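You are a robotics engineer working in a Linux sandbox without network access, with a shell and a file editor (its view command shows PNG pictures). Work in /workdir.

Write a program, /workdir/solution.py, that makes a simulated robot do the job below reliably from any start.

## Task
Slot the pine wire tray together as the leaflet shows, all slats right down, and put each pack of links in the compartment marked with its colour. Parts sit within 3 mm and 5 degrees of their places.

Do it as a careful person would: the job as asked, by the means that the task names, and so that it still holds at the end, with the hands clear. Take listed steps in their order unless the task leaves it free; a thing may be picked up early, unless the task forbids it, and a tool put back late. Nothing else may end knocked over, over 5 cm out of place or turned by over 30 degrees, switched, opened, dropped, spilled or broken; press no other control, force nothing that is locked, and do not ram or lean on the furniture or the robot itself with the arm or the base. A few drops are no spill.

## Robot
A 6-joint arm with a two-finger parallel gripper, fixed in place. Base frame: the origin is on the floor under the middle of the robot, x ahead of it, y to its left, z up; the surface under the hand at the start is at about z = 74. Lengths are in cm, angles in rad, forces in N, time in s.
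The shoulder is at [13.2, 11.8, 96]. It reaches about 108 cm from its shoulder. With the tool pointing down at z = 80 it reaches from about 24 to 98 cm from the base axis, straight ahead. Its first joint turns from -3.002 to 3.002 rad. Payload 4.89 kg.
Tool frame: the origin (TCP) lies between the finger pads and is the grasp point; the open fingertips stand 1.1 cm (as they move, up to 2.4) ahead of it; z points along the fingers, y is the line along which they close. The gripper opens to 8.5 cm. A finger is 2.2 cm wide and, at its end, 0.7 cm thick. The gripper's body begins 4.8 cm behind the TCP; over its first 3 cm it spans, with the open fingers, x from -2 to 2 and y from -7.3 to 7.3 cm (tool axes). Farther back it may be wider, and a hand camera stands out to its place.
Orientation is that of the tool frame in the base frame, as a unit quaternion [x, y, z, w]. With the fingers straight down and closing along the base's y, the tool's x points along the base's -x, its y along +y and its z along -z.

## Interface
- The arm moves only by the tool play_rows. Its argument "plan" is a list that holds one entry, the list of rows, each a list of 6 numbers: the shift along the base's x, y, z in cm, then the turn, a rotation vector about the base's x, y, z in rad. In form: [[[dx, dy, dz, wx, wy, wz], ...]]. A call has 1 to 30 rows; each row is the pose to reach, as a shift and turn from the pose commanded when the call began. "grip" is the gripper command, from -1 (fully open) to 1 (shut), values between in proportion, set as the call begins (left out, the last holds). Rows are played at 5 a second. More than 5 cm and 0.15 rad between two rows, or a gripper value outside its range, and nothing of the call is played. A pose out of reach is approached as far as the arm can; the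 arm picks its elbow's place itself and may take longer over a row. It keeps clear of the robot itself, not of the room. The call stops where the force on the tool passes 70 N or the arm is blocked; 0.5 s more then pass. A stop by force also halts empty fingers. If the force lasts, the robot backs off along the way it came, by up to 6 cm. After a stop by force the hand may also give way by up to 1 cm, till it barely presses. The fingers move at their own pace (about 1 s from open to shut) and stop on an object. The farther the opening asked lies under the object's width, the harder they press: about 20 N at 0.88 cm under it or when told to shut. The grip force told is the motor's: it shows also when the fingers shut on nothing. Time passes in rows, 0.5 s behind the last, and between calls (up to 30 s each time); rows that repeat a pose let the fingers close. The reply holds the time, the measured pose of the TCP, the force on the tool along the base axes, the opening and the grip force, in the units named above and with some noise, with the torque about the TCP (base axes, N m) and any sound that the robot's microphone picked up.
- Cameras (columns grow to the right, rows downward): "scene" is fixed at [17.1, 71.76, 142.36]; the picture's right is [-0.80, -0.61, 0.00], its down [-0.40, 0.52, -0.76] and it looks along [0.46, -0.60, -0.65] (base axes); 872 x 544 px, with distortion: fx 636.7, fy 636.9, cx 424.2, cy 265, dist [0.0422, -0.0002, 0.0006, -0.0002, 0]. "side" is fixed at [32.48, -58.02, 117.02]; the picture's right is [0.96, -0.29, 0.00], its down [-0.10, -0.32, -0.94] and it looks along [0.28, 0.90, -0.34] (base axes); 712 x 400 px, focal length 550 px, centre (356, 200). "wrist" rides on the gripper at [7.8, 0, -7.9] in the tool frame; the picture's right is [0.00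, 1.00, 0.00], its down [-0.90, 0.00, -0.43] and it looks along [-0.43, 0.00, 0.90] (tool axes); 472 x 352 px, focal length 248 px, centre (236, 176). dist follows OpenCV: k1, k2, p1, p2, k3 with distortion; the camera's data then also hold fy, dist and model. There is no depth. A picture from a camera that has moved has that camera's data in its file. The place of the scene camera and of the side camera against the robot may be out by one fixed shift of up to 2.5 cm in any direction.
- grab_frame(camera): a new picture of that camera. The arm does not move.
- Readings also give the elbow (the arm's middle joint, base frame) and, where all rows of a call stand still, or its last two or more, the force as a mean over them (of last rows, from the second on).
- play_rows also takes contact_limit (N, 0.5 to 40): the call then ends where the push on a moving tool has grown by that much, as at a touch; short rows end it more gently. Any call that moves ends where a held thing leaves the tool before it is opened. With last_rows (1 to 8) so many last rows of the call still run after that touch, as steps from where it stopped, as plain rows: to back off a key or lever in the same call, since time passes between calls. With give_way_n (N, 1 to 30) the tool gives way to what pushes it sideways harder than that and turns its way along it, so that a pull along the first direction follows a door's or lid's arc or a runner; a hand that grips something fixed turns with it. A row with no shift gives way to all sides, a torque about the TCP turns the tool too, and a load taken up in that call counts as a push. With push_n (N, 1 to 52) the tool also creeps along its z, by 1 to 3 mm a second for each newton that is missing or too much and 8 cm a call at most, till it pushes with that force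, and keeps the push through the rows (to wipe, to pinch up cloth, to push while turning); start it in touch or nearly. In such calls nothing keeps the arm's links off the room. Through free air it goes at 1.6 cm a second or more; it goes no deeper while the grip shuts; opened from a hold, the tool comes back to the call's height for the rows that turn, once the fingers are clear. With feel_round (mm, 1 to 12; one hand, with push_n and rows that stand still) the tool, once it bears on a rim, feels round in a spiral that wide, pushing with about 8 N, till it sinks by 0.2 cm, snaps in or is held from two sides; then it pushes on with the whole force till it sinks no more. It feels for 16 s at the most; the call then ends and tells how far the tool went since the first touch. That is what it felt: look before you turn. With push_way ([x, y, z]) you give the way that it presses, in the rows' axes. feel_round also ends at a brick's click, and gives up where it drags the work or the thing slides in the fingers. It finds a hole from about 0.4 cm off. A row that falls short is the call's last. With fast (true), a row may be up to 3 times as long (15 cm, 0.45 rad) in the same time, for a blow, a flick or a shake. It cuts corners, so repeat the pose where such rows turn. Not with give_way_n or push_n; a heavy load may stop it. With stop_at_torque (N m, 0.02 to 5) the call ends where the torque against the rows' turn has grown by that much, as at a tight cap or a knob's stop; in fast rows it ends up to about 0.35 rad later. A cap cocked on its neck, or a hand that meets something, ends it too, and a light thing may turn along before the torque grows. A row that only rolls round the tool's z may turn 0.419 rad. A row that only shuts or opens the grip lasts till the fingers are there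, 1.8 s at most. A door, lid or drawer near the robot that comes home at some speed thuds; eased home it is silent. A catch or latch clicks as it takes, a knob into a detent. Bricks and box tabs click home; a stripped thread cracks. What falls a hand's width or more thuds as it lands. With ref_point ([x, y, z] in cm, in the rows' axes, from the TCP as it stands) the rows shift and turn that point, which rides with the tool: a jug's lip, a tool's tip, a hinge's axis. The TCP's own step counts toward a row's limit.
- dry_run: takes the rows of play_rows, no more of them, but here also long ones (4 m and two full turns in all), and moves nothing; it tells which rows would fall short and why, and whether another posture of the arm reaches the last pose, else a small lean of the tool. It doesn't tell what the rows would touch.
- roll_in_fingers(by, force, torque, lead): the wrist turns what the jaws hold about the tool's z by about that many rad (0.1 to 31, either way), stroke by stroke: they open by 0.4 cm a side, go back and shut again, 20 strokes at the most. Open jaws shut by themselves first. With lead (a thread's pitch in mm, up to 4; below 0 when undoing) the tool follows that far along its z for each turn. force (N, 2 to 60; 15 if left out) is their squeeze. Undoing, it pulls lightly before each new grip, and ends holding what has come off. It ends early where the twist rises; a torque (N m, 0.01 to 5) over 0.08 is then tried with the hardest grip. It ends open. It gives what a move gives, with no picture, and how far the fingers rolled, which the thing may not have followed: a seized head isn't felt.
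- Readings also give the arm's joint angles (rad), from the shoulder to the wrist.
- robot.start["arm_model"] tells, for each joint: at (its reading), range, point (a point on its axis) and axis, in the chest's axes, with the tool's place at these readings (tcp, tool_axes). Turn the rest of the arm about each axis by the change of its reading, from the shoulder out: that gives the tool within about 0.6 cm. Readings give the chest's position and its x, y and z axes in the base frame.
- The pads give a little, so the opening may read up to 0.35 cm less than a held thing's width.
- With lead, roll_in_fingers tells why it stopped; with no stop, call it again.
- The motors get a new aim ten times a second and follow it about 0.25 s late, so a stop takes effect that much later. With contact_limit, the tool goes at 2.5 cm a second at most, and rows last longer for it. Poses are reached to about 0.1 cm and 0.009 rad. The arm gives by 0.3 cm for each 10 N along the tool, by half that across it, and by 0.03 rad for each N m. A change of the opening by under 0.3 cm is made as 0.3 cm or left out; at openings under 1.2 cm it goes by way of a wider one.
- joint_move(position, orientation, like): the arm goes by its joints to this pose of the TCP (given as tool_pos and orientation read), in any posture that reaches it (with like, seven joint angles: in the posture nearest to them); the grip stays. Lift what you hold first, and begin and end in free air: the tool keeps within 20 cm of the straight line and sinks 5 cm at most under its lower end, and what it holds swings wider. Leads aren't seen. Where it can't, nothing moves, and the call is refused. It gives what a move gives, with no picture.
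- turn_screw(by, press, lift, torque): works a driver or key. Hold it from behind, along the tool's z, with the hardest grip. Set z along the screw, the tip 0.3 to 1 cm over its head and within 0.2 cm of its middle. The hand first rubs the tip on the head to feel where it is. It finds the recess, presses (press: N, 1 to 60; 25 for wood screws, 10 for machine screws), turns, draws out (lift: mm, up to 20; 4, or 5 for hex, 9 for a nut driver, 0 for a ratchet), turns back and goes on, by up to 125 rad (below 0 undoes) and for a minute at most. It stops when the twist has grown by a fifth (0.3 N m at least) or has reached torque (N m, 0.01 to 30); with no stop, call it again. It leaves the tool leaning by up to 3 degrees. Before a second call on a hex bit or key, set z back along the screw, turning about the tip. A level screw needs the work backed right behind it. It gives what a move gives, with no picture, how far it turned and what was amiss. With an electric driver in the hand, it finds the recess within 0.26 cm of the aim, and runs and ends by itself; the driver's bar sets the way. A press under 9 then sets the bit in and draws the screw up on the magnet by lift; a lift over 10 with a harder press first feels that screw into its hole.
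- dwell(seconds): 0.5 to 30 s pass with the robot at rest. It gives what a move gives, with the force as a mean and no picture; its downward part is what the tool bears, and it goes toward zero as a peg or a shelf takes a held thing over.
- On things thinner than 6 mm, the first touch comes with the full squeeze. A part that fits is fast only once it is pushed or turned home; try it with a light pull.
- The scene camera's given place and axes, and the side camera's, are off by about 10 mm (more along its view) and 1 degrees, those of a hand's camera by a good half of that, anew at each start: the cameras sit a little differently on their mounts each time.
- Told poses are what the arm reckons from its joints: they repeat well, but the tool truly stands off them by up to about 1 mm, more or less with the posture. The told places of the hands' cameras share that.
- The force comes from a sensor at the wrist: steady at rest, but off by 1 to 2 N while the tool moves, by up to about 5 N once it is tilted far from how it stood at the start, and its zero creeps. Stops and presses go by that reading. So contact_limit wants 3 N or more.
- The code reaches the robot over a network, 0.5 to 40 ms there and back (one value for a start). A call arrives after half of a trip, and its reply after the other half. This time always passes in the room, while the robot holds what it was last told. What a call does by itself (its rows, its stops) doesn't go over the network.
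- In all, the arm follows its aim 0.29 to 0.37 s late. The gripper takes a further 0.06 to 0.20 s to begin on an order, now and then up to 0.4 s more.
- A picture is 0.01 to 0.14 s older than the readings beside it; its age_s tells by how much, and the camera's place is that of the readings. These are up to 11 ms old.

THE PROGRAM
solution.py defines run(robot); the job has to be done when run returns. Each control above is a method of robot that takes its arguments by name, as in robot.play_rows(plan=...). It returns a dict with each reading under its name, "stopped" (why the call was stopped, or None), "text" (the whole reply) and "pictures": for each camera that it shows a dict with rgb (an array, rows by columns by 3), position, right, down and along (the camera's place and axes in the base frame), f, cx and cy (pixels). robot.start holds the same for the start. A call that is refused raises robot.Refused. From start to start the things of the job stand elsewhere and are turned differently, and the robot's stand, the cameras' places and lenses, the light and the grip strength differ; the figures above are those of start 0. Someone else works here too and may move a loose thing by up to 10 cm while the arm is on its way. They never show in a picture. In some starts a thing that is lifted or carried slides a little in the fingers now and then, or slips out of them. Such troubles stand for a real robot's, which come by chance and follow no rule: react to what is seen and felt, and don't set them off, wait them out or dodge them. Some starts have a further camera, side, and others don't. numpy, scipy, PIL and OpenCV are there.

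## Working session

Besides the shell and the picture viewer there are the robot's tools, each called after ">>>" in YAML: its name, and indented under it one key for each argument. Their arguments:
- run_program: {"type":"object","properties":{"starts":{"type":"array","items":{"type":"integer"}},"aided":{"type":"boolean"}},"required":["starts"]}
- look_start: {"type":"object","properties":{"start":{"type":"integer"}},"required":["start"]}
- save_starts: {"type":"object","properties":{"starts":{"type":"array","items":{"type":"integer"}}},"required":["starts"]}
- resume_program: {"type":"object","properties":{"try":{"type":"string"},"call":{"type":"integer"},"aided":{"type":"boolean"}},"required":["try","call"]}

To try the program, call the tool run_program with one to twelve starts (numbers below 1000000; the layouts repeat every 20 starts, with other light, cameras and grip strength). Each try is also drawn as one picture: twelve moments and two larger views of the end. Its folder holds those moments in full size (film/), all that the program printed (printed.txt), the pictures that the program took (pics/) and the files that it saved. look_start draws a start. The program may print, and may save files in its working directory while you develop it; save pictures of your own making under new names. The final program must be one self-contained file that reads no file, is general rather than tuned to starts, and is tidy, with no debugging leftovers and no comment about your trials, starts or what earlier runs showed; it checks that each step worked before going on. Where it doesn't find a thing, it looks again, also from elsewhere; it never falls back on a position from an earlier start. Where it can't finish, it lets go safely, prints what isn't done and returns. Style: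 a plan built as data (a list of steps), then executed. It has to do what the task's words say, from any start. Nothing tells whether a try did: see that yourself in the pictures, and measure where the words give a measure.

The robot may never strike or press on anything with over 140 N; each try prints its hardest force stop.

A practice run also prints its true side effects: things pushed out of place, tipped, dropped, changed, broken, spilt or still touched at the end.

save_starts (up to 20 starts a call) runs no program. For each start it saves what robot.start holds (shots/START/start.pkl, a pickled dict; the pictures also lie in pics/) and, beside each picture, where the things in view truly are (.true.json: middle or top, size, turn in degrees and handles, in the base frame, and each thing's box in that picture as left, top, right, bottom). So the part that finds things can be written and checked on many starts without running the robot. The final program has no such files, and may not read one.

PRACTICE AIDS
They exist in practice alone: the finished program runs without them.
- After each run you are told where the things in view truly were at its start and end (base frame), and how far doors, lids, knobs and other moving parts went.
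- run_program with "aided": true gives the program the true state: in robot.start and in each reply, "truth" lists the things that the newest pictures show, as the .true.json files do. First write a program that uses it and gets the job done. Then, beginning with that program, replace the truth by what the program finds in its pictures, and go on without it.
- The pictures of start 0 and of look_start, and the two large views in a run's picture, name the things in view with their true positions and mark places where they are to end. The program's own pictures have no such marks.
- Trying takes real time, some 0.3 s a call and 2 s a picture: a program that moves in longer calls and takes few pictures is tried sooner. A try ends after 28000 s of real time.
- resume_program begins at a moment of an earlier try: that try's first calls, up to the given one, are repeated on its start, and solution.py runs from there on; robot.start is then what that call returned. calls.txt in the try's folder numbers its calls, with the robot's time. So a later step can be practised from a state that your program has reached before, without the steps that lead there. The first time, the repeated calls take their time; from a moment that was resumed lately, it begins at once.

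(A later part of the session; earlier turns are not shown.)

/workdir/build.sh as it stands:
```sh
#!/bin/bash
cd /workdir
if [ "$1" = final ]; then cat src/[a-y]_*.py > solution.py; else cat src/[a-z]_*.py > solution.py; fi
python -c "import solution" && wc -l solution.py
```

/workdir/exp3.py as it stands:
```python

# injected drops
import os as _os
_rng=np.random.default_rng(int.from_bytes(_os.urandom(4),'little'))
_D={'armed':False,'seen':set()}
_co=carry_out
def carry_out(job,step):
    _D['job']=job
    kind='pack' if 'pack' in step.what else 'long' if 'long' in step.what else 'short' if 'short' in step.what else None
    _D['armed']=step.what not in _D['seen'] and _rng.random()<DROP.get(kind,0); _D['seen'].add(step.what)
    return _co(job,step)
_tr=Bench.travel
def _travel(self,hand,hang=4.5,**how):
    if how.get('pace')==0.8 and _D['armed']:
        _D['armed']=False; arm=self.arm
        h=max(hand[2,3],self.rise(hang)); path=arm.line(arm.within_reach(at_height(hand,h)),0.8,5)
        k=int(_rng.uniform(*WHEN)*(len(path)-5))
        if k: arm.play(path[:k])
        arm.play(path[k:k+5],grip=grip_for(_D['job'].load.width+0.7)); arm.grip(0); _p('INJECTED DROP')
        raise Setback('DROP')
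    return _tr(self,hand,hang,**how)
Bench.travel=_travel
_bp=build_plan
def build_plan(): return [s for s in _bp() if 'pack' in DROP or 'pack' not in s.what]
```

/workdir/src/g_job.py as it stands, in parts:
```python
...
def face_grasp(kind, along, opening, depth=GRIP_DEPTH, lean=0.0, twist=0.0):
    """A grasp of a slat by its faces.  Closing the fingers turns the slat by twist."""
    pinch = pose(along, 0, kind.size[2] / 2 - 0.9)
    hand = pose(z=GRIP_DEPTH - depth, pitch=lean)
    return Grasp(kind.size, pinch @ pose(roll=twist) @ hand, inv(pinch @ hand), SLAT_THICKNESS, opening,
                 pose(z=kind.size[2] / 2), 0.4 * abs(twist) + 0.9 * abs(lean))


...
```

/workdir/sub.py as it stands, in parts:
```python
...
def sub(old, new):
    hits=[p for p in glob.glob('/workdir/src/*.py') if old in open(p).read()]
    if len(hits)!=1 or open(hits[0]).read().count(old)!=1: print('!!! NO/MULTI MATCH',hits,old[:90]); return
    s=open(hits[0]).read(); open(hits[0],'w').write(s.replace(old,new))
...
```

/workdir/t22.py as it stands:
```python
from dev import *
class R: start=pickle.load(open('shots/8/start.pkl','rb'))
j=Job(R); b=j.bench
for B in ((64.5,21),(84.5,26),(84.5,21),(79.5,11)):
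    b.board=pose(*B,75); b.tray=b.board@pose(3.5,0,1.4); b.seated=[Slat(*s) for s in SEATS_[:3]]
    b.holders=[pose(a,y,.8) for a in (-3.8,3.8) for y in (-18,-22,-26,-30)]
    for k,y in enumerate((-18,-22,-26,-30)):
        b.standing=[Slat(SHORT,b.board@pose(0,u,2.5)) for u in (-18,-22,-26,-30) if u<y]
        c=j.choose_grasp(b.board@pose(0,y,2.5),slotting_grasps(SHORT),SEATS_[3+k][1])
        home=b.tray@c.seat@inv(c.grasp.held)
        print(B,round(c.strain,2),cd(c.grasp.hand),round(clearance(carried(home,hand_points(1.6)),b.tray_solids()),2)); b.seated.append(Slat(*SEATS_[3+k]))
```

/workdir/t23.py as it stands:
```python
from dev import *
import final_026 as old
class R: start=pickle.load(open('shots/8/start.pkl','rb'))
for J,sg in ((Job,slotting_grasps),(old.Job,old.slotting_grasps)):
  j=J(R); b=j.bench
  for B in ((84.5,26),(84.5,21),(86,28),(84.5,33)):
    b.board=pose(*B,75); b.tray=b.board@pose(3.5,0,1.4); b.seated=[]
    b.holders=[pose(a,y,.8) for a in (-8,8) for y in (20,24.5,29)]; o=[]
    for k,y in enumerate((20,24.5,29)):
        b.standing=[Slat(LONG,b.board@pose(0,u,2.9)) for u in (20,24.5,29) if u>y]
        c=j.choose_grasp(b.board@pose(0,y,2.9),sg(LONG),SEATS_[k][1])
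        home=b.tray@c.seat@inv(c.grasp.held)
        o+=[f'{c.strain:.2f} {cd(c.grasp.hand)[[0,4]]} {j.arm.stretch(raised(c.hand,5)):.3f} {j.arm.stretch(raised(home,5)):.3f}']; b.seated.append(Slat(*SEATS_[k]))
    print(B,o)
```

```bash
cd /workdir; cat src/c_view.py src/d_find.py
```

```text
# --------------------------------------------------------------------------------- pictures

FLAT = (0.5, 0.5, 0, 0.03, 0, 0)        # slack of a thing that can only slide on a level top


class View:
    """A picture with its camera.  mount corrects the told camera pose; blockers hide things."""

    def __init__(self, picture, mount=np.eye(4), gains=1.0, blockers=()):
        self.rgb = np.asarray(picture['rgb'], np.float32)
        self.focal = np.array([picture['f'], picture.get('fy', picture['f'])])
        self.centre = np.array([picture['cx'], picture['cy']]) - 0.5
        self.bulge = picture.get('dist', [0.0])[0]
        self.told = pose(*picture['position'])
        axes = np.transpose([picture['right'], picture['down'], picture['along']])
        self.told[:3, :3] = Rotation.from_matrix(axes).as_matrix()
        self.camera = self.told @ mount
        self.gains = np.float32(gains)
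        self.blockers = list(blockers)

    @cached_property
    def pale(self):
        """High on pine and white, low on the mat and on strong colours."""
        return self.rgb.min(2)

    @cached_property
    def hsv(self):
        return cv2.split(cv2.cvtColor(cv2.GaussianBlur(self.rgb * self.gains, (0, 0), 0.8), cv2.COLOR_RGB2HSV))

    def project(self, points, camera=None):
        local = carried(inv(self.camera if camera is None else camera), points)
        flat = local[..., :2] / np.maximum(local[..., 2:], 1e-3)
        flat *= 1 + self.bulge * np.minimum((flat ** 2).sum(-1, keepdims=True), 1)
        return flat * self.focal + self.centre

    def on_level(self, z):
        """The point at a height that each pixel shows (for a lens without distortion)."""
        pixels = np.stack(np.meshgrid(*map(np.arange, self.rgb.shape[1::-1])), -1)
        rays = np.dstack([(pixels - self.centre) / self.focal, np.ones(pixels.shape[:2])]) @ self.camera[:3, :3].T
        return self.camera[:3, 3] + rays * (z - self.camera[2, 3]) / np.minimum(rays[..., 2:], -0.01)

    def sees(self, points, solids=()):
        pixels = self.project(points)
        seen = ((pixels > 3) & (pixels < np.array(self.rgb.shape[1::-1]) - 4)).all(-1)
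        for solid in self.blockers + list(solids):
            seen[seen] = ~solid.hides(self.camera[:3, 3], points[seen])
        return seen

    def read(self, image, points):
        """The values of an image of this view where the points show."""
        pixels = self.project(points)
        return map_coordinates(image, [pixels[..., 1], pixels[..., 0]], float, order=1, mode='nearest')

    def match(self, edges, where, reach, solids):
        """Look within reach pixels for a model's edges: model points, pixels, normals, count."""
        edges = edges[self.sees(carried(where, edges[:, 0]), solids)]
        points, outward = edges[:, 0], edges[:, 1]
        pixels = self.project(carried(where, points))
        along = self.project(carried(where, points + 0.01 * np.cross(outward, (0, 0, 1)))) - pixels
        normals = unit(along[:, ::-1] * (1, -1))
        steps = np.arange(-reach - 1, reach + 1.01, 0.25)
        line = pixels[:, None] + steps[:, None] * normals[:, None]
        values = map_coordinates(self.pale, [line[..., 1], line[..., 0]], order=3, mode='nearest')
        fall = -4 * gaussian_filter1d(values ** 3, 2.5, axis=1, order=1, mode='nearest')
        before, here, after = fall[:, :-2], fall[:, 1:-1], fall[:, 2:]
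        contrast = here / (3 * np.maximum(values[:, 1:-1], 20) ** 2)
        peaks = np.where((here >= before) & (here > after) & (contrast > 3), here, 0)
        best = np.arange(len(points)), peaks.argmax(1)
        shift = steps[1:-1][best[1]] + 0.125 * ((before - after) / (before - 2 * here + after - 1e-9))[best]
        found = peaks[best] > 0
        return Match(self, points[found], (pixels + shift[:, None] * normals)[found], normals[found], len(points))


class Match(namedtuple('Match', 'view points pixels normals sought')):
    """Model points and the places across their edges at which a view shows them."""

    def misses(self, where, camera=None):
        return ((self.view.project(carried(where, self.points), camera) - self.pixels) * self.normals).sum(1)


def outline(x_low, x_high, width, z, gap=0.5):
    """Edge samples (point, direction from light to dark) round a light, level rectangle."""
    edges = [((x, side * width / 2, z), (0, side, 0))
             for side in (-1, 1) for x in spread(x_low + 0.2, x_high - 0.2, gap)]
    edges += [((x, y, z), (side, 0, 0)) for side, x in ((-1, x_low), (1, x_high))
              for y in spread(0.15 - width / 2, width / 2 - 0.15, min(gap, width / 8))]
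    return np.array(edges)


def plate_edges():
    rays = [np.array([np.cos(a), np.sin(a), 0]) for a in np.arange(0, 360, 12) * DEG]
    dots = [(np.r_[dot, 0] + DOT_RADIUS * ray, -ray) for dot in DOTS for ray in rays]
    return np.concatenate([outline(-PLATE[0] / 2, PLATE[0] / 2, PLATE[1], 0), dots])


def slat_edges(kind):
    """The outline of a slat's top, between its notches."""
    length, thickness, height = kind.size
    cuts = [n + side * NOTCH_MOUTH / 2 for n in kind.notches for side in (-1, 1) if kind.notch_side > 0]
    cuts = [-length / 2] + cuts + [length / 2]
    return np.concatenate([outline(low, high, thickness, height / 2) for low, high in zip(cuts[::2], cuts[1::2])])


def adjust(where, slack, misses, scale):
    """The pose near where with the least misses; slack tells how free each of its coords is."""
    slack = np.array(slack, float)
    free = np.diag(slack)[slack > 0]
    best = least_squares(lambda d: np.r_[misses(where @ pose(*(d @ free))), scale * d],
                         np.zeros(len(free)), loss='cauchy', f_scale=scale, max_nfev=30)
    return where @ pose(*(best.x @ free))


def fit_edges(views, edges, where, slack, reaches=(6, 3, 2), solids=()):
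    """Fit a model to the pictures: its pose, and the share of its visible edges that agree."""
    for reach in reaches:
        matches = [view.match(edges, where, reach, solids) for view in views]
        where = adjust(where, slack, lambda at: np.concatenate([m.misses(at) for m in matches]), reach / 5)
    agreeing = sum((abs(m.misses(where)) < 1).sum() for m in matches)
    return where, agreeing / max(sum(m.sought for m in matches), 20)


def level_grid(middle, radius, per_cm):
    """Points of a level square round a point; x runs along the columns and y along the rows."""
    steps = np.arange(-round(radius * per_cm), round(radius * per_cm) + 1) / per_cm
    return np.stack([*np.meshgrid(steps, steps), np.zeros((len(steps),) * 2)], -1) + middle


def shifted(plan, offset, per_cm):
    """What a plan view holds at an offset (x, y) from each of its points."""
    shift = np.float32([[1, 0, -offset[0] * per_cm], [0, 1, -offset[1] * per_cm]])
    return cv2.warpAffine(plan, shift, plan.shape[::-1])


# ---------------------------------------------------------------- finding the plate and board

def spot_plate(view, middle, radius):
    """The rough pose of the plate near a point, known by its five dark dots, or None."""
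    per_cm = 4
    grid = level_grid(middle, radius + 12, per_cm)
    plan = cv2.GaussianBlur(view.read(view.pale, grid) * view.sees(grid), (0, 0), 1)
    ways = [np.array([np.cos(a), np.sin(a)]) for a in np.arange(30, 360, 60) * DEG]
    pine = np.min([shifted(plan, (DOT_RADIUS + 0.8) * way, per_cm) for way in ways], 0)
    dot = np.max([shifted(plan, (DOT_RADIUS - 0.9) * way, per_cm) for way in ways], 0)
    dotted = cv2.GaussianBlur(np.maximum((pine - dot) / (pine + 20), 0), (0, 0), 2)
    spots = grid[(dotted == cv2.dilate(dotted, np.ones((15, 15)))) & (dotted > 0.12)] @ (1, 1j, 0)
    marks = np.array(DOTS) @ (1, 1j)
    least, found = 1.0, None
    for first, last in product(spots, spots):
        turn = (last - first) / (marks[2] - marks[0])
        centre = first - turn * marks[0]
        miss = np.sort(abs(centre + turn * marks[:, None] - spots).min(1))[4]
        if abs(abs(turn) - 1) < 0.17 and miss < least:
            eye = view.camera[:3, 3]
            place = eye + ((centre.real, centre.imag, middle[2]) - eye) / abs(turn)
            least, found = miss, pose(*place, np.angle(turn ** 2) / 2)
    return found


def calibrate(views, plate):
    """The camera's true mount and the plate's pose, from its height and views from all round."""
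    matches = []
    for view in views:
        own = spot_plate(view, plate[:3, 3], 6)
        own, agreeing = fit_edges([view], plate_edges(), plate if own is None else own,
                                  (2, 2, 2, 0.03, 0.03, 0.03), (20, 12, 6, 3) if own is None else (8, 3))
        if agreeing > 0.6:
            matches.append(view.match(plate_edges(), own, 2, ()))
    if len(matches) < len(views) - 1:
        return None

    def misses(guess):
        mount, where = pose(*guess[:6]), plate @ pose(*guess[6:8], yaw=guess[8])
        return np.concatenate([m.misses(where, m.view.told @ mount) for m in matches])

    guess = np.zeros(9)
    for scale in (3, 0.4):
        guess = least_squares(misses, guess, loss='cauchy', f_scale=scale, x_scale='jac').x
    if np.quantile(abs(misses(guess)), 0.85) > 1:
        return None
    return pose(*guess[:6]), plate @ pose(*guess[6:8], yaw=guess[8])


def read_dots(view, plate):
    """The place on the plate of the dot of each colour."""
    hue, saturation, value = view.hsv
    likeness = {colour: saturation * np.cos((hue - HUES[colour][0]) * DEG) for colour in HUES if colour != 'band'}
    dots = {}
    for colour, image in {**likeness, 'black': -value, 'white': value}.items():
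        dots[colour] = max((dot for dot in DOTS if dot not in dots.values()),
                           key=lambda dot: view.read(image, carried(plate, level_grid((*dot, 0), 1, 2))).mean())
    return dots


def white_balance(view, plate):
    """Gains for red, green and blue that take the cast out of the slate-grey mat by the plate."""
    mat = carried(plate, list(product((-12, -11, 11, 12), spread(-14, 14, 0.3), [-PLATE[2]])))
    gains = (0.96, 1.0, 1.04) / np.median([view.read(channel, mat) for channel in cv2.split(view.rgb)], 1)
    return np.clip(gains / gains[1], 0.8, 1.25)


def plan_view(views, grid, image_of):
    """The mean of what the views show on a level grid; NaN where none of them sees it."""
    weights = [view.sees(grid) / norm(grid - view.camera[:3, 3], axis=-1) ** 2 for view in views]
    total = sum(weight * view.read(image_of(view), grid) for weight, view in zip(weights, views))
    return np.float32(total / np.where(sum(weights) > 0, sum(weights), np.nan))


def seek_edges(views, edges, near):
    """The rough pose, slid or turned some way from a given one, in which a model's edges show best."""
    per_cm, reach, extent = 4, 12, 17
    bins = np.arange(-extent * per_cm - 0.5, extent * per_cm + 1) / per_cm
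    yaws = np.arange(-45, 46, 1) * DEG
    scores = np.zeros((len(yaws), *level_grid(0, reach, per_cm).shape[:2]))
    for z in np.unique(edges[:, 0, 2].round(2)):
        grid = carried(near, level_grid((0, 0, z), reach + extent, per_cm))
        slopes = np.gradient(plan_view(views, grid, lambda view: np.log(view.pale + 20)))[::-1]
        for yaw, score in zip(yaws, scores):
            points, outward = carried(pose(yaw=yaw), edges[abs(edges[:, 0, 2] - z) < 0.01]).swapaxes(0, 1)
            for slope, weights in zip(slopes, outward.T):
                kernel = np.histogram2d(points[:, 1], points[:, 0], bins, weights=weights)[0]
                score -= cv2.matchTemplate(np.nan_to_num(np.tanh(12 * slope)), np.float32(kernel), cv2.TM_CCORR)
    turn, row, column = np.unravel_index(scores.argmax(), scores.shape)
    return near @ pose(*level_grid(0, reach, per_cm)[row, column], yaws[turn])


def find_board(views, level):
    """The pose of the board's top near a pose on it, known by the thin wooden line round its mat, or None."""
    per_cm, radius = 5, 52
    steps = np.arange(-radius * per_cm, radius * per_cm + 1) / per_cm
    plan = plan_view(views, carried(level, level_grid(0, radius, per_cm)), lambda view: np.log(view.rgb[..., 0] + 20))
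    best, found = 0.5, None
    for yaw in np.arange(-15, 15.1, 0.25) * DEG:
        turned = turned_plan(plan, yaw)
        scores, middle = [], []
        for image, size in ((turned, BOARD[0]), (turned.T, BOARD[1])):
            line = image - np.maximum(np.roll(image, 3, 1), np.roll(image, -3, 1))
            share = (line > 0.05).sum(0) / np.clip(np.isfinite(line).sum(0), 100, per_cm * (sum(BOARD[:2]) - size))
            both = np.sqrt(np.prod([np.interp(steps + side * size / 2, steps, share, 0, 0) for side in (-1, 1)], 0))
            scores.append(both.max())
            middle.append(steps[both.argmax()])
        if np.mean(scores) > best:
            best, found = np.mean(scores), level @ pose(*middle, yaw=yaw)
    return found


# ---------------------------------------------------------------------------- finding slats

def turned_plan(plan, yaw):
    """A plan view in a frame that is turned by yaw about its middle."""
    middle = (len(plan) - 1) / 2
    turn = cv2.getRotationMatrix2D((middle, middle), yaw / DEG, 1)
    return cv2.warpAffine(plan, turn, plan.shape, borderValue=np.nan)


def light_rectangles(views, middle, radius, length, width, count):
    """Poses of the likeliest light rectangles of a size in the level plane through a point."""
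    per_cm = 5
    grid = level_grid(middle, radius, per_cm)
    plan = plan_view(views, grid, lambda view: np.log(view.pale + 20))
    guesses = []
    for yaw in np.arange(-90, 90, 1) * DEG:
        turned = turned_plan(plan, yaw)
        scores = 0
        for offset, window, weight in (((0, width / 2), (length, 0), 0.7), ((length / 2, 0), (0, width), 0.3)):
            offset, window = np.array(offset), [int(w * per_cm) | 1 for w in window]
            across = 0.25 * unit(offset)
            fall = np.nan_to_num(shifted(turned, -across, per_cm) - shifted(turned, across, per_cm))
            scores += weight * np.minimum(*(shifted(cv2.blur(np.tanh(4 * side * fall), window), side * offset, per_cm)
                                            for side in (-1, 1)))
        peaks = (scores == cv2.dilate(scores, np.ones((11, 41)))) & (scores > 0.2)
        guesses += [(score, pose(*middle, yaw) @ pose(*(place - middle)))
                    for score, place in zip(scores[peaks], grid[peaks])]
    found = []
    for _, guess in sorted(guesses, key=lambda g: -g[0]):
        if len(found) < count and not any(box(other, (length, 3, 1)).distance(guess[:3, 3]) < 0 for other in found):
            found.append(guess)
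    return found


def find_standing_slats(views, kind, ground, radius, solids):
    """The poses of the slats of a kind that stand level with a point and near it, the surest first."""
    length, thickness, height = kind.size
    foot = [(along, 0, 0.5 - height / 2) for along in spread(-length / 2, length / 2, 0.5)]
    fits = [fit_edges(views, slat_edges(kind), raised(top, -height / 2), FLAT, (3, 2), solids)
            for top in light_rectangles(views, np.add(ground, (0, 0, height)), radius, length, thickness, 14)]
    found = []
    for where, agreeing in sorted(fits, key=lambda fit: -fit[1]):
        if agreeing > 0.65 and clearance(carried(where, foot), solids + found) > 0:
            found.append(box(where, kind.size).grown(0.25))
    return [slat.pose for slat in found]


def stray_pine(view, board, tray, dots, solids):
    """Per pixel: 1 on pine that no known thing explains, 0 where nothing can be told, below 0 off pine."""
    hue, saturation, value = view.hsv
    glare = (view.rgb.max(2) > 245) & (saturation < 0.2)
    pine = np.uint8(glare | (abs(hue - 52) < 24) & (saturation < 0.5) & (value * (saturation - 0.03) > 6))
    red, near = view.rgb[..., 0], np.ones((5, 5))
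    pine &= cv2.erode(pine, near) | (2 * red > cv2.erode(red, near) + cv2.dilate(red, near))
    floor = carried(inv(tray), view.on_level(tray[2, 3]))[..., :2]
    dotted = np.any([norm(floor - dot, axis=-1) < DOT_RADIUS - 0.25 for dot in dots], 0)
    table = view.on_level(tray[2, 3] - 3)
    plain = view.sees(table, [solid.grown(0.25) for solid in solids[1:]])
    plain &= dotted | view.sees(table, [solids[0].grown(0.25)])
    plain &= box(board @ pose(-1), np.add(BOARD, (4, 14, 20))).distance(table) < 0    # not the leaflet behind it
    return np.float32(np.where(pine, plain, -1.5) * view.sees(table))


class SlatSearch:
    """Seeks the pose, any way up, in which a slat covers the most stray pine in some views."""

    def __init__(self, kind, views, evidence, solids, region):
        self.views, self.evidence, self.region = views, evidence, region
        self.solids = [solid for solid in solids if region.distance(solid.pose[:3, 3]) < norm(solid.halves)]
        self.chance = np.random.default_rng(0)
        self.size = np.array(kind.size)
        body = (Halton(3, scramble=False).random(1500) - 0.5) * self.size
        notched = abs(body[:, :1] - kind.notches).min(1) < SLAT_THICKNESS / 2
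        self.body = body[~(notched & (body[:, 2] * kind.notch_side > 0))]

    def cover(self, guesses, blur):
        """For rows of coords: the area of stray pine that each covers, less for each unlikely feature.

        A slat is unlikely to sink into a solid, to hang in the air with either half, to lie high or to lean.
        """
        turns = Rotation.from_euler('ZYX', guesses[:, 3:]).as_matrix()
        points = self.body[:int(60 / blur)] @ turns.transpose(0, 2, 1) + guesses[:, None, :3]
        along = self.body[:int(16 / blur), 0]
        gaps = np.min([solid.distance(points[:, :len(along)]) for solid in self.solids], 0)
        sunk = np.maximum(-gaps, 0)
        hanging = np.maximum(gaps[:, along < 2].min(1), gaps[:, along > -2].min(1))
        total = -100 * sunk.mean(1) - 5 * sunk.max(1) - 2 * np.maximum(hanging - 3 * blur, 0)
        leaning = np.minimum(10 * abs(guesses[:, 5]), 4 * abs(np.cos(guesses[:, 5])))
        total -= 0.2 * (guesses[:, 2] - self.region.pose[2, 3]) + np.minimum(leaning, 1.5)
        for view, image in zip(self.views, self.evidence):
            image = np.pad(cv2.GaussianBlur(image, (0, 0), 7 * blur)[1:-1, 1:-1], 1)
            facing = abs(unit(view.camera[:3, 3] - guesses[:, None, :3]) @ turns)[:, 0]
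            total += facing @ (self.size.prod() / self.size) * view.read(image, points).mean(1) / len(self.views)
        return total - 20 * np.maximum(self.region.distance(guesses[:, :3]), 0)

    def improve(self, guesses, first_blur):
        """Keep the best guesses and vary them, ever more finely; the best cover and its pose."""
        for blur in np.geomspace(first_blur, 0.07, 14):
            scores = self.cover(guesses, blur)
            best = guesses[np.argsort(-scores)[:int(100 * blur)]]
            changes = self.chance.normal(size=(int(1200 * blur), 6)) * blur * (1, 1, 1, 0.08, 0.08, 0.3)
            changes[::2, 5] = 0
            guesses = np.r_[best, self.chance.choice(best, len(changes)) + changes]
        return scores.max(), pose(*best[0])

    def best(self):
        """The best pose within the region, or None if no slat shows there."""
        halves = self.region.halves
        spots = carried(self.region.pose, self.chance.uniform(-halves, halves, (int(50 * halves.prod()), 3)))
        support = sum(view.read(image, spots) for view, image in zip(self.views, self.evidence))
        spots = spots[np.argsort(-support)[:900]]
        found = []
        for roll in np.array([0, 0, 45, 90, -45, -90]) * DEG:
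            yaw, along = self.chance.uniform(-0.5, 0.5, (2, 3000)) * [[np.pi], [self.size[0]]]
            x, y, z = self.chance.choice(spots, 3000).T
            guesses = np.broadcast_arrays(x + along * np.cos(yaw), y + along * np.sin(yaw), z, yaw, 0, roll)
            found.append(self.improve(np.transpose(guesses), 0.7))
        where = max(found, key=lambda result: result[0])[1]
        ways_up = [way for way in (where, where @ pose(roll=np.pi)) if way[2, 2] > -0.8]
        cover, where = max((self.improve(coords(way)[None], 0.2) for way in ways_up), key=lambda result: result[0])
        return where if cover > 2 else None
```

```bash
cd /workdir; cat src/e_pack.py; cat sub.py chk.py lg.sh lg2.sh dev.py
```

```text
# ---------------------------------------------------------------------------- finding packs

# Hue and its tolerance in degrees, and least saturation.  'band' is a pack's paper and its copper.
HUES = {'band': (20, 11.5, 0.21), 'red': (-8, 16, 0.45), 'yellow': (53, 10, 0.58),
        'green': (155, 25, 0.34), 'blue': (205, 20, 0.42)}
BAND_HALF, SLEEVE_HALF = 0.7, 2.55      # along a pack: band, then coloured sleeves, then copper
LYING = (1, 1, 0, 0.3, 0, 0)            # slack of a pack that lies on a known top


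def soft(value, width):
    return np.clip(0.5 + value / width, 0, 1)


def tint(view, colour):
    """How surely each pixel has a colour.  Black and white are judged against nearby bands."""
    hue, saturation, value = view.hsv
    if colour in HUES:
        middle, tolerance, least = HUES[colour]
        sure = (soft(tolerance - abs((hue - middle + 180) % 360 - 180), 6)
                * soft(saturation - least, 0.1) * soft(value * saturation - 13, 10))
    else:
        band = cv2.erode(tint(view, 'band'), np.ones((5, 5))) + 1e-4
        lightness = value * cv2.blur(band, (121, 121)) / cv2.blur(band * value + 1e-4, (121, 121))
        sure = (soft(0.38 - lightness, 0.16) if colour == 'black' else
                soft(lightness - 1.0, 0.3) * soft(0.15 - saturation, 0.08))
    if colour == 'band':
        return sure
    return cv2.morphologyEx(sure, cv2.MORPH_CLOSE, np.ones((5, 5)))     # over glints and gaps


def spot_pack(view, colour, middle, radius):
    """The rough pose of a pack, taken to lie level with a point and near it, or None; and its score."""
    per_cm = 4
    grid = level_grid(np.add(middle, (0, 0, 0.9)), radius + 3, per_cm)
    seen = view.sees(grid)
    band, sleeve = (cv2.GaussianBlur(view.read(tint(view, name), grid) * seen, (0, 0), 1) for name in ('band', colour))
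    copper = np.minimum(4 * cv2.dilate(band, np.ones((3, 3))), 1)
    parts = [(band, 0), (sleeve, -1.5), (sleeve, 1.5)] + (colour == 'black') * [(copper, -2.75), (copper, 2.75)]
    best, found = 0.35, None
    for yaw in np.arange(-90, 90, 10) * DEG:
        turn = pose(yaw=yaw)[:2, :2]
        shares = [np.mean([shifted(plan, turn @ (x, y), per_cm) for y in (-0.8, 0, 0.8)], 0) for plan, x in parts]
        scores = 0.8 * np.min(shares, 0) + 0.2 * np.mean(shares, 0)
        if scores.max() > best:
            best, found = scores.max(), raised(pose(*grid.reshape(-1, 3)[scores.argmax()], yaw), -0.9)
    return found, best


def pack_face(view, where, blur, solids):
    """Points over a pack and just round it as a view sees it, and their due band and sleeve tints."""
    towards = unit(carried(inv(where), view.camera[:3, 3])[1:])
    across = np.array([towards[1], -towards[0]])
    hexagon = PACK_WIDTH / 2 * np.array([(np.cos(a), np.sin(a)) for a in np.arange(6) * 60 * DEG])
    edge = hexagon[np.argmax(hexagon @ across)]
    front = hexagon[hexagon @ (-edge[1], edge[0]) > -0.01]
    front = front[np.argsort(front @ across)]
    x, side = (a.ravel() for a in np.meshgrid(spread(-2.8, 2.8, 0.15), spread(-1.7, 1.7, 0.15)))
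    height = np.interp(side, front @ across, front @ towards)
    points = np.c_[x, np.outer(side, across) + np.outer(height, towards)]
    inside = soft(edge @ across - abs(side), 3 * blur)
    sleeved = soft(SLEEVE_HALF - abs(x), 3 * blur) - soft(BAND_HALF - abs(x), 3 * blur)
    seen = view.sees(carried(where, points), solids)
    return points[seen], ((inside * (1 - sleeved))[seen], (inside * sleeved)[seen])


def fit_pack(views, colour, where, slack, solids=()):
    """Fit a pack to the pictures: its pose, and how well its least agreeing part agrees (0 to 1)."""
    tints = [(tint(view, 'band'), tint(view, colour)) for view in views]
    for blur in (0.3, 0.12):
        parts = []
        for view, images in zip(views, tints):
            pixels = blur * view.focal[0] / norm((where - view.camera)[:3, 3])
            points, dues = pack_face(view, where, blur, solids)
            parts += [(view, cv2.GaussianBlur(image, (0, 0), pixels), weight, points, due)
                      for image, weight, due in zip(images, (1, 0.5), dues)]

        def misses(at):
            return np.concatenate([weight * (view.read(image, carried(at, points)) - due)
                                   for view, image, weight, points, due in parts])

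        where = adjust(where, slack, misses, 0.4)
    return where, min(view.read(image, carried(where, points[due > 0.9])).sum() / max((due > 0.9).sum(), 25)
                      for view, image, _, points, due in parts)


def find_pack(views, colour, middle, radius, solids):
    """The pose of a pack that two views both show near a point, or None."""
    rough = [spot_pack(view, colour, middle, radius)[0] for view in views]
    if any(guess is None for guess in rough):
        return None
    eyes = np.array([view.camera[:3, 3] for view in views])
    rays = unit(np.array(rough)[:, :3, 3] - eyes)
    ranges = np.linalg.lstsq(np.c_[rays[0], -rays[1]], eyes[1] - eyes[0], rcond=None)[0]
    where = pose(*(eyes + ranges[:, None] * rays).mean(0), coords(rough[-1])[3])
    where, agreeing = fit_pack(views, colour, where, (1, 1, 1, 0.3, 0, 0), solids)
    return where if agreeing > 0.35 else None


def spot_upended_pack(view, floor):
    """The middle of a pack that stands on end near a point, known by the lattice of its links' ends, or None."""
    per_cm = 12
    grid = level_grid(np.add(floor, (0, 0, PACK_LENGTH)), 12, per_cm)
    plan = np.log(view.read(view.rgb[..., 0], grid) + 30)
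    grain = np.tanh(25 * (plan - gaussian_filter(plan, 1.3))) * view.sees(grid)
    waves = [np.exp(2j * np.pi * grid @ (np.cos(a), np.sin(a), 0) / LINK_ROWS) for a in np.arange(0, 180, 10) * DEG]
    strengths = np.array([abs(gaussian_filter(grain * wave, per_cm / 2)) for wave in waves])
    scores = strengths.reshape(3, -1, *plan.shape).min(0).max(0)
    return raised(pose(*grid.reshape(-1, 3)[scores.argmax()]), -PACK_LENGTH / 2) if scores.max() > 0.12 else None


import glob,re
def sub(old, new):
    hits=[p for p in glob.glob('/workdir/src/*.py') if old in open(p).read()]
    if len(hits)!=1 or open(hits[0]).read().count(old)!=1: print('!!! NO/MULTI MATCH',hits,old[:90]); return
    s=open(hits[0]).read(); open(hits[0],'w').write(s.replace(old,new))
def redef(name,new):
    """replace a whole def"""
    for p in glob.glob('/workdir/src/[a-y]*.py'):
        s=open(p).read(); m=re.search(r'^( *)def '+name+r'\(.*?\n(?:(?:\1 +.*)?\n)*',s,re.M)
        if m:
            body=m.group(0); tail=body[len(body.rstrip('\n')):]
            open(p,'w').write(s[:m.start()]+(new.strip('\n')+tail if new else '')+s[m.end():]); return
    print('!!! NO DEF',name)
# judge runs from the last truth in the aided logs
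from dev import *
import re
for d in sorted(glob.glob('runs/'+sys.argv[1]+'_start*')):
    txt=open(d+'/out.txt').read()
    print(d[5:], 'stirs',txt.count("'push'"),'repicks',txt.count('= pack_in_place False'),'surveys',txt.count('>> survey'),
      'loc',min(re.findall(r'>> locate_standing.*?fit_edges \(.*?> ([\d.]+)',txt,re.S),default=''),
      'seat',min(re.findall(r'fit_edges \(<[^>]*> ([\d.]+)\)\n   = over_seat',txt),default=''),
      'inplace',min(re.findall(r'fit_pack \w+ \(<[^>]*> ([\d.]+)\)\n   = pack_in_place',txt),default=''),
      'near',min(re.findall(r'fit_pack \w+ \(<[^>]*> ([\d.]+)\)\n>> pick',txt),default=''))
#!/bin/bash
# lg.sh RUN PATTERN N [occurrence]
awk -v p="$2" -v k="${4:-1}" '$0~p{c++} c>=k{print}' runs/$1/out.txt | grep -v "'grip': -1.0\|fit_edges\|fit_pack\|>> choose\|>> approach\|>> pick\|>> find_stray\|= find_stray\|>> over_seat\|   packs\|   standing\|>> free_place\|carry_over\|>> locate_stray\|>> close_on\|^!! \|= set_down\|>> set_down" | awk '/ pic /{l=$0; next} l{print l; l=""} {print}' | sed 's/^ *//; s/M\[.*\] w/w/; s/the force on the tool.*//; s/notched slat //; s/wrist TRUTH//' | cut -c1-150 | head -$3
#!/bin/bash
awk -v p="$2" -v k="${4:-1}" '$0~p{c++} c>=k{print}' runs/$1/out.txt | grep -v "'grip': -1.0\|fit_edges\|>> choose\|>> approach\|>> pick\|reach_in\|>> find_stray\|= find_stray\|>> over_seat\|   packs\|   standing\|   strays\|>> free_place\|carry_over\|>> locate_\|>> close_on\|^!! \|= set_down\|>> set_down\|find_board\|= shift\|= fetch" | awk '/ pic /{l=$0; next} l{print l; l=""} {print}' | sed 's/^ *//; s/M\[.*\] w/w/; s/the force on the tool.*//; s/notched slat //; s/wrist TRUTH//; s/link pack //; s/((5.80 2.60 2.25).* 0) /../; s/ t=[0-9.]*//' | cut -c1-130 | head -$3
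import glob,pickle,json,time,sys
for f in sorted(glob.glob('/workdir/src/[a-y]_*.py')): exec(compile(open(f).read(),f,'exec'))
from mont import mont
np.set_printoptions(precision=2,suppress=True,linewidth=170)
LOGS={s:f'runs/006_start{s}/log.pkl' for s in (6,7,9,10,11,14,15,19)}
def load(s): return pickle.load(open(LOGS[s] if s in LOGS else s,'rb'))
def wview(o,mount=np.eye(4),gains=1.):
    return View(o['pictures']['wrist'],mount,gains,hand_blockers(hand_pose(o['tool']),o['tool']['grip_width']))
def truth(o,name): return [t for t in o['truth'] if name in t['name']]
def cd(T):
    c=coords(T); c[3:]/=DEG; return c

SEATS_=[(LONG,pose(x,0,5-2.9,90*DEG)) for x in (7.6,0,-7.6)]+[(SHORT,pose(0,y,2.5)) for y in (11.4,-11.4,3.8,-3.8)]
def gains_(v,P):
    pts=carried(P,[(x,y,-1.4) for x in (-11,-12,11,12) for y in np.arange(-14,14,.3)])
    c=np.median([v.read(v.rgb[...,k],pts) for k in range(3)],1)
    g=np.array([.96,1,1.04])/c
    return g/g[1]
def slat_solid(kind,T): return box(T,kind.size)
def draw_box(im,v,T,size,col):
    c=np.array(list(product(*[(-s/2,s/2) for s in size]))); p=v.project(carried(T,c))
    for i in range(8):
        for j in range(i):
            if (c[i]!=c[j]).sum()==1: cv2.line(im,tuple((p[i]*16).astype(int)),tuple((p[j]*16).astype(int)),col if c[i][2]+c[j][2]<=0 else (0,0,255),1,cv2.LINE_AA,4)
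```

```bash
cd /workdir; python t22.py; python t23.py; python - <<'E'
from sub import *
sub("0.4 * abs(twist) + 0.9 * abs(lean))","0.4 * abs(twist) + min(0.9 * abs(lean), 0.13))")
E
echo ------; python t22.py; python t23.py
```

```text
(64.5, 21) 0.15 [-2.07  0.    1.66  0.    5.    0.  ] 0.58
(64.5, 21) 0.15 [-2.07  0.    1.66  0.    5.    0.  ] 0.58
(64.5, 21) 0.15 [-2.07  0.    1.66  0.    5.    0.  ] 0.58
(64.5, 21) 0.15 [-2.07  0.    1.66  0.    5.    0.  ] 0.58
(84.5, 26) 0.19 [-1.85  0.    1.6   0.    0.    0.  ] 0.45
(84.5, 26) 0.15 [-2.07  0.    1.66  0.    5.    0.  ] 0.58
(84.5, 26) 0.15 [-2.07  0.    1.66  0.    5.    0.  ] 0.58
(84.5, 26) 0.15 [-2.07  0.    1.66  0.    5.    0.  ] 0.58
(84.5, 21) 0.15 [-2.07  0.    1.66  0.    5.    0.  ] 0.58
(84.5, 21) 0.15 [-2.07  0.    1.66  0.    5.    0.  ] 0.58
(84.5, 21) 0.15 [-2.07  0.    1.66  0.    5.    0.  ] 0.58
(84.5, 21) 0.15 [-2.07  0.    1.66  0.    5.    0.  ] 0.58
(79.5, 11) 0.15 [-2.07  0.    1.66  0.    5.    0.  ] 0.58
(79.5, 11) 0.15 [-2.07  0.    1.66  0.    5.    0.  ] 0.58
(79.5, 11) 0.15 [-2.07  0.    1.66  0.    5.    0.  ] 0.58
(79.5, 11) 0.15 [-2.07  0.    1.66  0.    5.    0.  ] 0.58
(84.5, 26) ['0.49 [ -2.37 -20.  ] 0.880 0.990', '0.09 [-1.72 -5.  ] 0.981 0.919', '0.26 [ -1.94 -10.  ] 0.989 0.822']
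(84.5, 21) ['0.33 [ -2.15 -15.  ] 0.870 0.986', '0.00 [-1.5  0. ] 0.973 0.912', '0.09 [-1.72 -5.  ] 0.977 0.815']
(86, 28) ['0.94 [ -2.37 -20.  ] 0.909 1.012', '0.19 [ -1.94 -10.  ] 0.986 0.936', '0.36 [ -2.37 -20.  ] 0.976 0.830']
(84.5, 33) ['0.83 [ -2.37 -20.  ] 0.931 1.007', '0.29 [ -2.15 -15.  ] 0.986 0.926', '0.69 [ -2.37 -20.  ] 1.002 0.828']
(84.5, 26) ['0.30 [ -1.5 -20. ] 0.889 0.991', '0.01 [-1.5 -5. ] 0.983 0.920', '0.03 [ -1.5 -15. ] 0.973 0.816']
(84.5, 21) ['0.11 [ -1.5 -15. ] 0.877 0.987', '0.00 [-1.5  0. ] 0.973 0.912', '0.01 [-1.5 -5. ] 0.979 0.815']
(86, 28) ['0.75 [ -1.5 -20. ] 0.918 1.014', '0.03 [  0. -15.] 0.984 0.934', '0.04 [ -1.5 -20. ] 0.984 0.832']
(84.5, 33) ['0.66 [ -1.5 -20. ] 0.939 1.009', '0.14 [ -1.5 -20. ] 0.973 0.919', '0.53 [ -1.5 -20. ] 1.009 0.830']
------
(64.5, 21) 0.15 [-2.07  0.    1.66  0.    5.    0.  ] 0.58
(64.5, 21) 0.15 [-2.07  0.    1.66  0.    5.    0.  ] 0.58
(64.5, 21) 0.15 [-2.07  0.    1.66  0.    5.    0.  ] 0.58
(64.5, 21) 0.15 [-2.07  0.    1.66  0.    5.    0.  ] 0.58
(84.5, 26) 0.19 [-1.85  0.    1.6   0.    0.    0.  ] 0.45
(84.5, 26) 0.15 [-2.07  0.    1.66  0.    5.    0.  ] 0.58
(84.5, 26) 0.15 [-2.07  0.    1.66  0.    5.    0.  ] 0.58
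(84.5, 26) 0.15 [-2.07  0.    1.66  0.    5.    0.  ] 0.58
(84.5, 21) 0.15 [-2.07  0.    1.66  0.    5.    0.  ] 0.58
(84.5, 21) 0.15 [-2.07  0.    1.66  0.    5.    0.  ] 0.58
(84.5, 21) 0.15 [-2.07  0.    1.66  0.    5.    0.  ] 0.58
(84.5, 21) 0.15 [-2.07  0.    1.66  0.    5.    0.  ] 0.58
(79.5, 11) 0.15 [-2.07  0.    1.66  0.    5.    0.  ] 0.58
(79.5, 11) 0.15 [-2.07  0.    1.66  0.    5.    0.  ] 0.58
(79.5, 11) 0.15 [-2.07  0.    1.66  0.    5.    0.  ] 0.58
(79.5, 11) 0.15 [-2.07  0.    1.66  0.    5.    0.  ] 0.58
(84.5, 26) ['0.31 [ -2.37 -20.  ] 0.880 0.990', '0.09 [-1.72 -5.  ] 0.981 0.919', '0.16 [ -0.65 -15.  ] 0.981 0.819']
(84.5, 21) ['0.17 [ -2.37 -20.  ] 0.847 0.982', '0.00 [-1.5  0. ] 0.973 0.912', '0.09 [-1.72 -5.  ] 0.977 0.815']
(86, 28) ['0.75 [ -2.37 -20.  ] 0.909 1.012', '0.16 [ -0.65 -15.  ] 0.978 0.932', '0.17 [ -2.37 -20.  ] 0.976 0.830']
(84.5, 33) ['0.65 [ -2.37 -20.  ] 0.931 1.007', '0.17 [ -0.87 -20.  ] 0.980 0.922', '0.51 [ -2.37 -20.  ] 1.002 0.828']
(84.5, 26) ['0.30 [ -1.5 -20. ] 0.889 0.991', '0.01 [-1.5 -5. ] 0.983 0.920', '0.03 [ -1.5 -15. ] 0.973 0.816']
(84.5, 21) ['0.11 [ -1.5 -15. ] 0.877 0.987', '0.00 [-1.5  0. ] 0.973 0.912', '0.01 [-1.5 -5. ] 0.979 0.815']
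(86, 28) ['0.75 [ -1.5 -20. ] 0.918 1.014', '0.03 [  0. -15.] 0.984 0.934', '0.04 [ -1.5 -20. ] 0.984 0.832']
(84.5, 33) ['0.66 [ -1.5 -20. ] 0.939 1.009', '0.14 [ -1.5 -20. ] 0.973 0.919', '0.53 [ -1.5 -20. ] 1.009 0.830']
```

```bash
cd /workdir; ./build.sh; (echo "DROP={'long':0.45,'short':0.35};WHEN=(0.03,1.0)"; cat exp3.py) >> solution.py; python -c "import solution"
```

```text
1706 solution.py
```

>>> run_program:
  starts: [562,478,0,8]
  aided: true

```text
start 562: the program ran to its end; ended at 924 s after 441 calls; force stops 0; side effects: none; picture: runs/033_start562/film.png
truly, at the start (base frame, cm): long notched slat middle [74.5, 51.0, 77.9], turned 0.0 degrees; long notched slat middle [74.5, 55.5, 77.9], turned 0.0 degrees; long notched slat middle [74.5, 60.0, 77.9], turned 0.0 degrees; short notched slat middle [74.5, 13.0, 77.5], turned -90.0 degrees; short notched slat middle [74.5, 9.0, 77.5], turned -90.0 degrees; short notched slat middle [74.5, 5.0, 77.5], turned -90.0 degrees; short notched slat middle [74.5, 1.0, 77.5], turned -90.0 degrees; red link pack middle [62.5, 28.5, 76.1], turned 0.0 degrees; blue link pack middle [63.2, 45.6, 76.1], turned 129.0 degrees; black link pack middle [55.6, 35.4, 75.1], turned -91.0 degrees; green link pack middle [62.5, 18.5, 76.1], turned 0.0 degrees; white link pack middle [62.5, 38.5, 76.1], turned 0.0 degrees; yellow link pack middle [62.5, 23.5, 76.1], turned 0.0 degrees
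truly, at the end (base frame, cm): long notched slat middle [85.7, 31.0, 78.5], turned -90.0 degrees; long notched slat middle [70.5, 31.0, 78.5], turned -90.0 degrees; long notched slat middle [78.1, 31.0, 78.5], turned 90.0 degrees; short notched slat middle [78.1, 42.4, 78.9], turned -90.0 degrees; short notched slat middle [78.1, 19.6, 78.9], turned -90.0 degrees; short notched slat middle [78.1, 34.8, 78.9], turned -90.0 degrees; short notched slat middle [78.1, 27.2, 78.9], turned -90.0 degrees; red link pack middle [62.5, 28.5, 76.1], turned 0.0 degrees; blue link pack middle [63.3, 45.5, 76.1], turned 128.0 degrees; black link pack middle [55.6, 35.4, 75.1], turned -91.0 degrees; green link pack middle [62.5, 18.5, 76.1], turned 0.0 degrees; white link pack middle [62.5, 38.5, 76.1], turned 0.0 degrees; yellow link pack middle [62.5, 23.5, 76.1], turned 0.0 degrees; tray kit board middle [74.5, 31.0, 75.3], turned -90.0 degrees; grooved pine floor middle [78.0, 31.0, 75.7], turned -90.0 degrees
far long slat: (row 18: the held thing left the tool; the commanded pose is
middle long slat: DROP
The tray is slotted together and stocked.
sim t 924.3 pics 97 real 1098

start 478: the program ran to its end; ended at 1216 s after 561 calls; force stops 0; side effects: none; picture: runs/033_start478/film.png
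truly, at the start (base frame, cm): long notched slat middle [74.5, 41.0, 77.9], turned 0.0 degrees; long notched slat middle [74.5, 45.5, 77.9], turned 0.0 degrees; long notched slat middle [74.5, 50.0, 77.9], turned 0.0 degrees; short notched slat middle [74.5, 3.0, 77.5], turned -90.0 degrees; short notched slat middle [74.5, -1.0, 77.5], turned -90.0 degrees; short notched slat middle [74.5, -5.0, 77.5], turned -90.0 degrees; short notched slat middle [74.5, -9.0, 77.5], turned -90.0 degrees; red link pack middle [62.5, 18.5, 76.1], turned 0.0 degrees; blue link pack middle [59.3, 34.8, 76.1], turned 140.0 degrees; black link pack middle [62.5, 23.5, 76.1], turned 0.0 degrees; green link pack middle [62.5, 8.5, 76.1], turned 0.0 degrees; white link pack middle [54.5, 27.7, 75.1], turned 85.0 degrees; yellow link pack middle [62.5, 13.5, 76.1], turned 0.0 degrees; tray kit board middle [74.5, 21.0, 75.3], turned -90.0 degrees; grooved pine floor middle [78.0, 21.0, 75.7], turned -90.0 degrees
truly, at the end (base frame, cm): long notched slat middle [70.7, 20.3, 78.5], turned 91.0 degrees; long notched slat middle [78.3, 20.4, 78.5], turned -89.0 degrees; long notched slat middle [85.8, 20.6, 78.5], turned -89.0 degrees; short notched slat middle [78.4, 16.7, 78.9], turned -89.0 degrees; short notched slat middle [78.0, 31.8, 78.9], turned -89.0 degrees; short notched slat middle [78.5, 9.0, 78.9], turned -89.0 degrees; short notched slat middle [78.2, 24.2, 78.9], turned -89.0 degrees; red link pack middle [62.5, 18.5, 76.1], turned 0.0 degrees; blue link pack middle [59.3, 34.8, 76.1], turned 140.0 degrees; black link pack middle [62.5, 23.5, 76.1], turned 0.0 degrees; green link pack middle [62.5, 8.5, 76.1], turned 0.0 degrees; white link pack middle [54.5, 27.7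, 75.1], turned 85.0 degrees; yellow link pack middle [62.5, 13.5, 76.1], turned 0.0 degrees; tray kit board middle [74.5, 21.0, 75.3], turned -90.0 degrees; grooved pine floor middle [78.2, 20.5, 75.7], turned -89.0 degrees; wire tray leaflet middle [103.3, 10.8, 87.3], turned -91.0 degrees
far long slat: DROP
far long slat: the fingers did not close on it as they should
far long slat: the long slat has slid in the fingers
left end short slat: DROP
The tray is slotted together and stocked.
sim t 1216.2 pics 130 real 1443

start 0: the program ran to its end; ended at 959 s after 461 calls; force stops 0; side effects: none; picture: runs/033_start0/film.png
truly, at the start (base frame, cm): long notched slat middle [64.5, 41.0, 77.9], turned 0.0 degrees; long notched slat middle [64.5, 45.5, 77.9], turned 0.0 degrees; long notched slat middle [64.5, 50.0, 77.9], turned 0.0 degrees; short notched slat middle [64.5, 3.0, 77.5], turned -90.0 degrees; short notched slat middle [64.5, -1.0, 77.5], turned -90.0 degrees; short notched slat middle [64.5, -5.0, 77.5], turned -90.0 degrees; short notched slat middle [64.5, -9.0, 77.5], turned -90.0 degrees; red link pack middle [52.5, 18.5, 76.1], turned 0.0 degrees; blue link pack middle [46.6, 30.6, 75.1], turned 89.0 degrees; black link pack middle [45.1, 23.2, 75.1], turned 71.0 degrees; green link pack middle [52.5, 8.5, 76.1], turned 0.0 degrees; white link pack middle [52.5, 28.5, 76.1], turned 0.0 degrees; yellow link pack middle [52.5, 13.5, 76.1], turned 0.0 degrees; white face plate middle [74.0, -49.5, 75.7], turned -90.0 degrees
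truly, at the end (base frame, cm): long notched slat middle [75.6, 21.1, 78.5], turned 90.0 degrees; long notched slat middle [68.0, 21.1, 78.5], turned 90.0 degrees; long notched slat middle [60.4, 21.1, 78.5], turned -90.0 degrees; short notched slat middle [68.1, 24.9, 78.9], turned 90.0 degrees; short notched slat middle [68.1, 32.5, 78.9], turned -90.0 degrees; short notched slat middle [68.1, 17.3, 78.9], turned -90.0 degrees; short notched slat middle [68.1, 9.7, 78.9], turned -90.0 degrees; red link pack middle [52.5, 18.5, 76.1], turned 0.0 degrees; blue link pack middle [46.6, 30.6, 75.1], turned 89.0 degrees; black link pack middle [45.1, 23.2, 75.1], turned 71.0 degrees; green link pack middle [52.5, 8.5, 76.1], turned 0.0 degrees; white link pack middle [52.5, 28.5, 76.1], turned 0.0 degrees; yellow link pack middle [52.5, 13.5, 76.1], turned 0.0 degrees; tray kit board middle [64.5, 21.0, 75.3], turned -90.0 degrees; grooved pine floor middle [68.0, 21.0, 75.7], turned -90.0 degrees
left end short slat: DROP
right end short slat: DROP
right inner short slat: DROP
The tray is slotted together and stocked.
sim t 959.1 pics 97 real 1122

start 8: the program ran to its end; ended at 683 s after 331 calls; force stops 0; side effects: none; picture: runs/033_start8/film.png
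truly, at the start (base frame, cm): long notched slat middle [84.5, 46.0, 77.9], turned 0.0 degrees; long notched slat middle [84.5, 50.5, 77.9], turned 0.0 degrees; long notched slat middle [84.5, 55.0, 77.9], turned 0.0 degrees; short notched slat middle [84.5, 8.0, 77.5], turned -90.0 degrees; short notched slat middle [84.5, 4.0, 77.5], turned -90.0 degrees; short notched slat middle [84.5, 0.0, 77.5], turned -90.0 degrees; short notched slat middle [84.5, -4.0, 77.5], turned -90.0 degrees; red link pack middle [72.5, 23.5, 76.1], turned 0.0 degrees; blue link pack middle [70.5, 41.1, 76.1], turned 75.0 degrees; black link pack middle [72.5, 28.5, 76.1], turned 0.0 degrees; green link pack middle [72.5, 13.5, 76.1], turned 0.0 degrees; white link pack middle [72.5, 33.5, 76.1], turned 0.0 degrees; yellow link pack middle [65.1, 20.3, 75.1], turned -106.0 degrees
truly, at the end (base frame, cm): long notched slat middle [95.7, 26.0, 78.5], turned 90.0 degrees; long notched slat middle [88.1, 26.0, 78.5], turned -90.0 degrees; long notched slat middle [80.5, 26.0, 78.5], turned 90.0 degrees; short notched slat middle [88.0, 22.3, 78.9], turned 90.0 degrees; short notched slat middle [88.1, 37.4, 78.9], turned -90.0 degrees; short notched slat middle [88.1, 14.6, 78.9], turned -90.0 degrees; short notched slat middle [88.1, 29.8, 78.9], turned -90.0 degrees; red link pack middle [72.5, 23.5, 76.1], turned 0.0 degrees; blue link pack middle [70.5, 41.1, 76.1], turned 75.0 degrees; black link pack middle [72.5, 28.5, 76.1], turned 0.0 degrees; green link pack middle [72.5, 13.5, 76.1], turned 0.0 degrees; white link pack middle [72.5, 33.5, 76.1], turned 0.0 degrees; yellow link pack middle [65.1, 20.3, 75.1], turned -106.0 degrees; tray kit board middle [84.5, 26.0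, 75.3], turned -90.0 degrees; grooved pine floor middle [88.0, 26.0, 75.7], turned -90.0 degrees
left end short slat: DROP
The tray is slotted together and stocked.
sim t 682.7 pics 60 real 828
```

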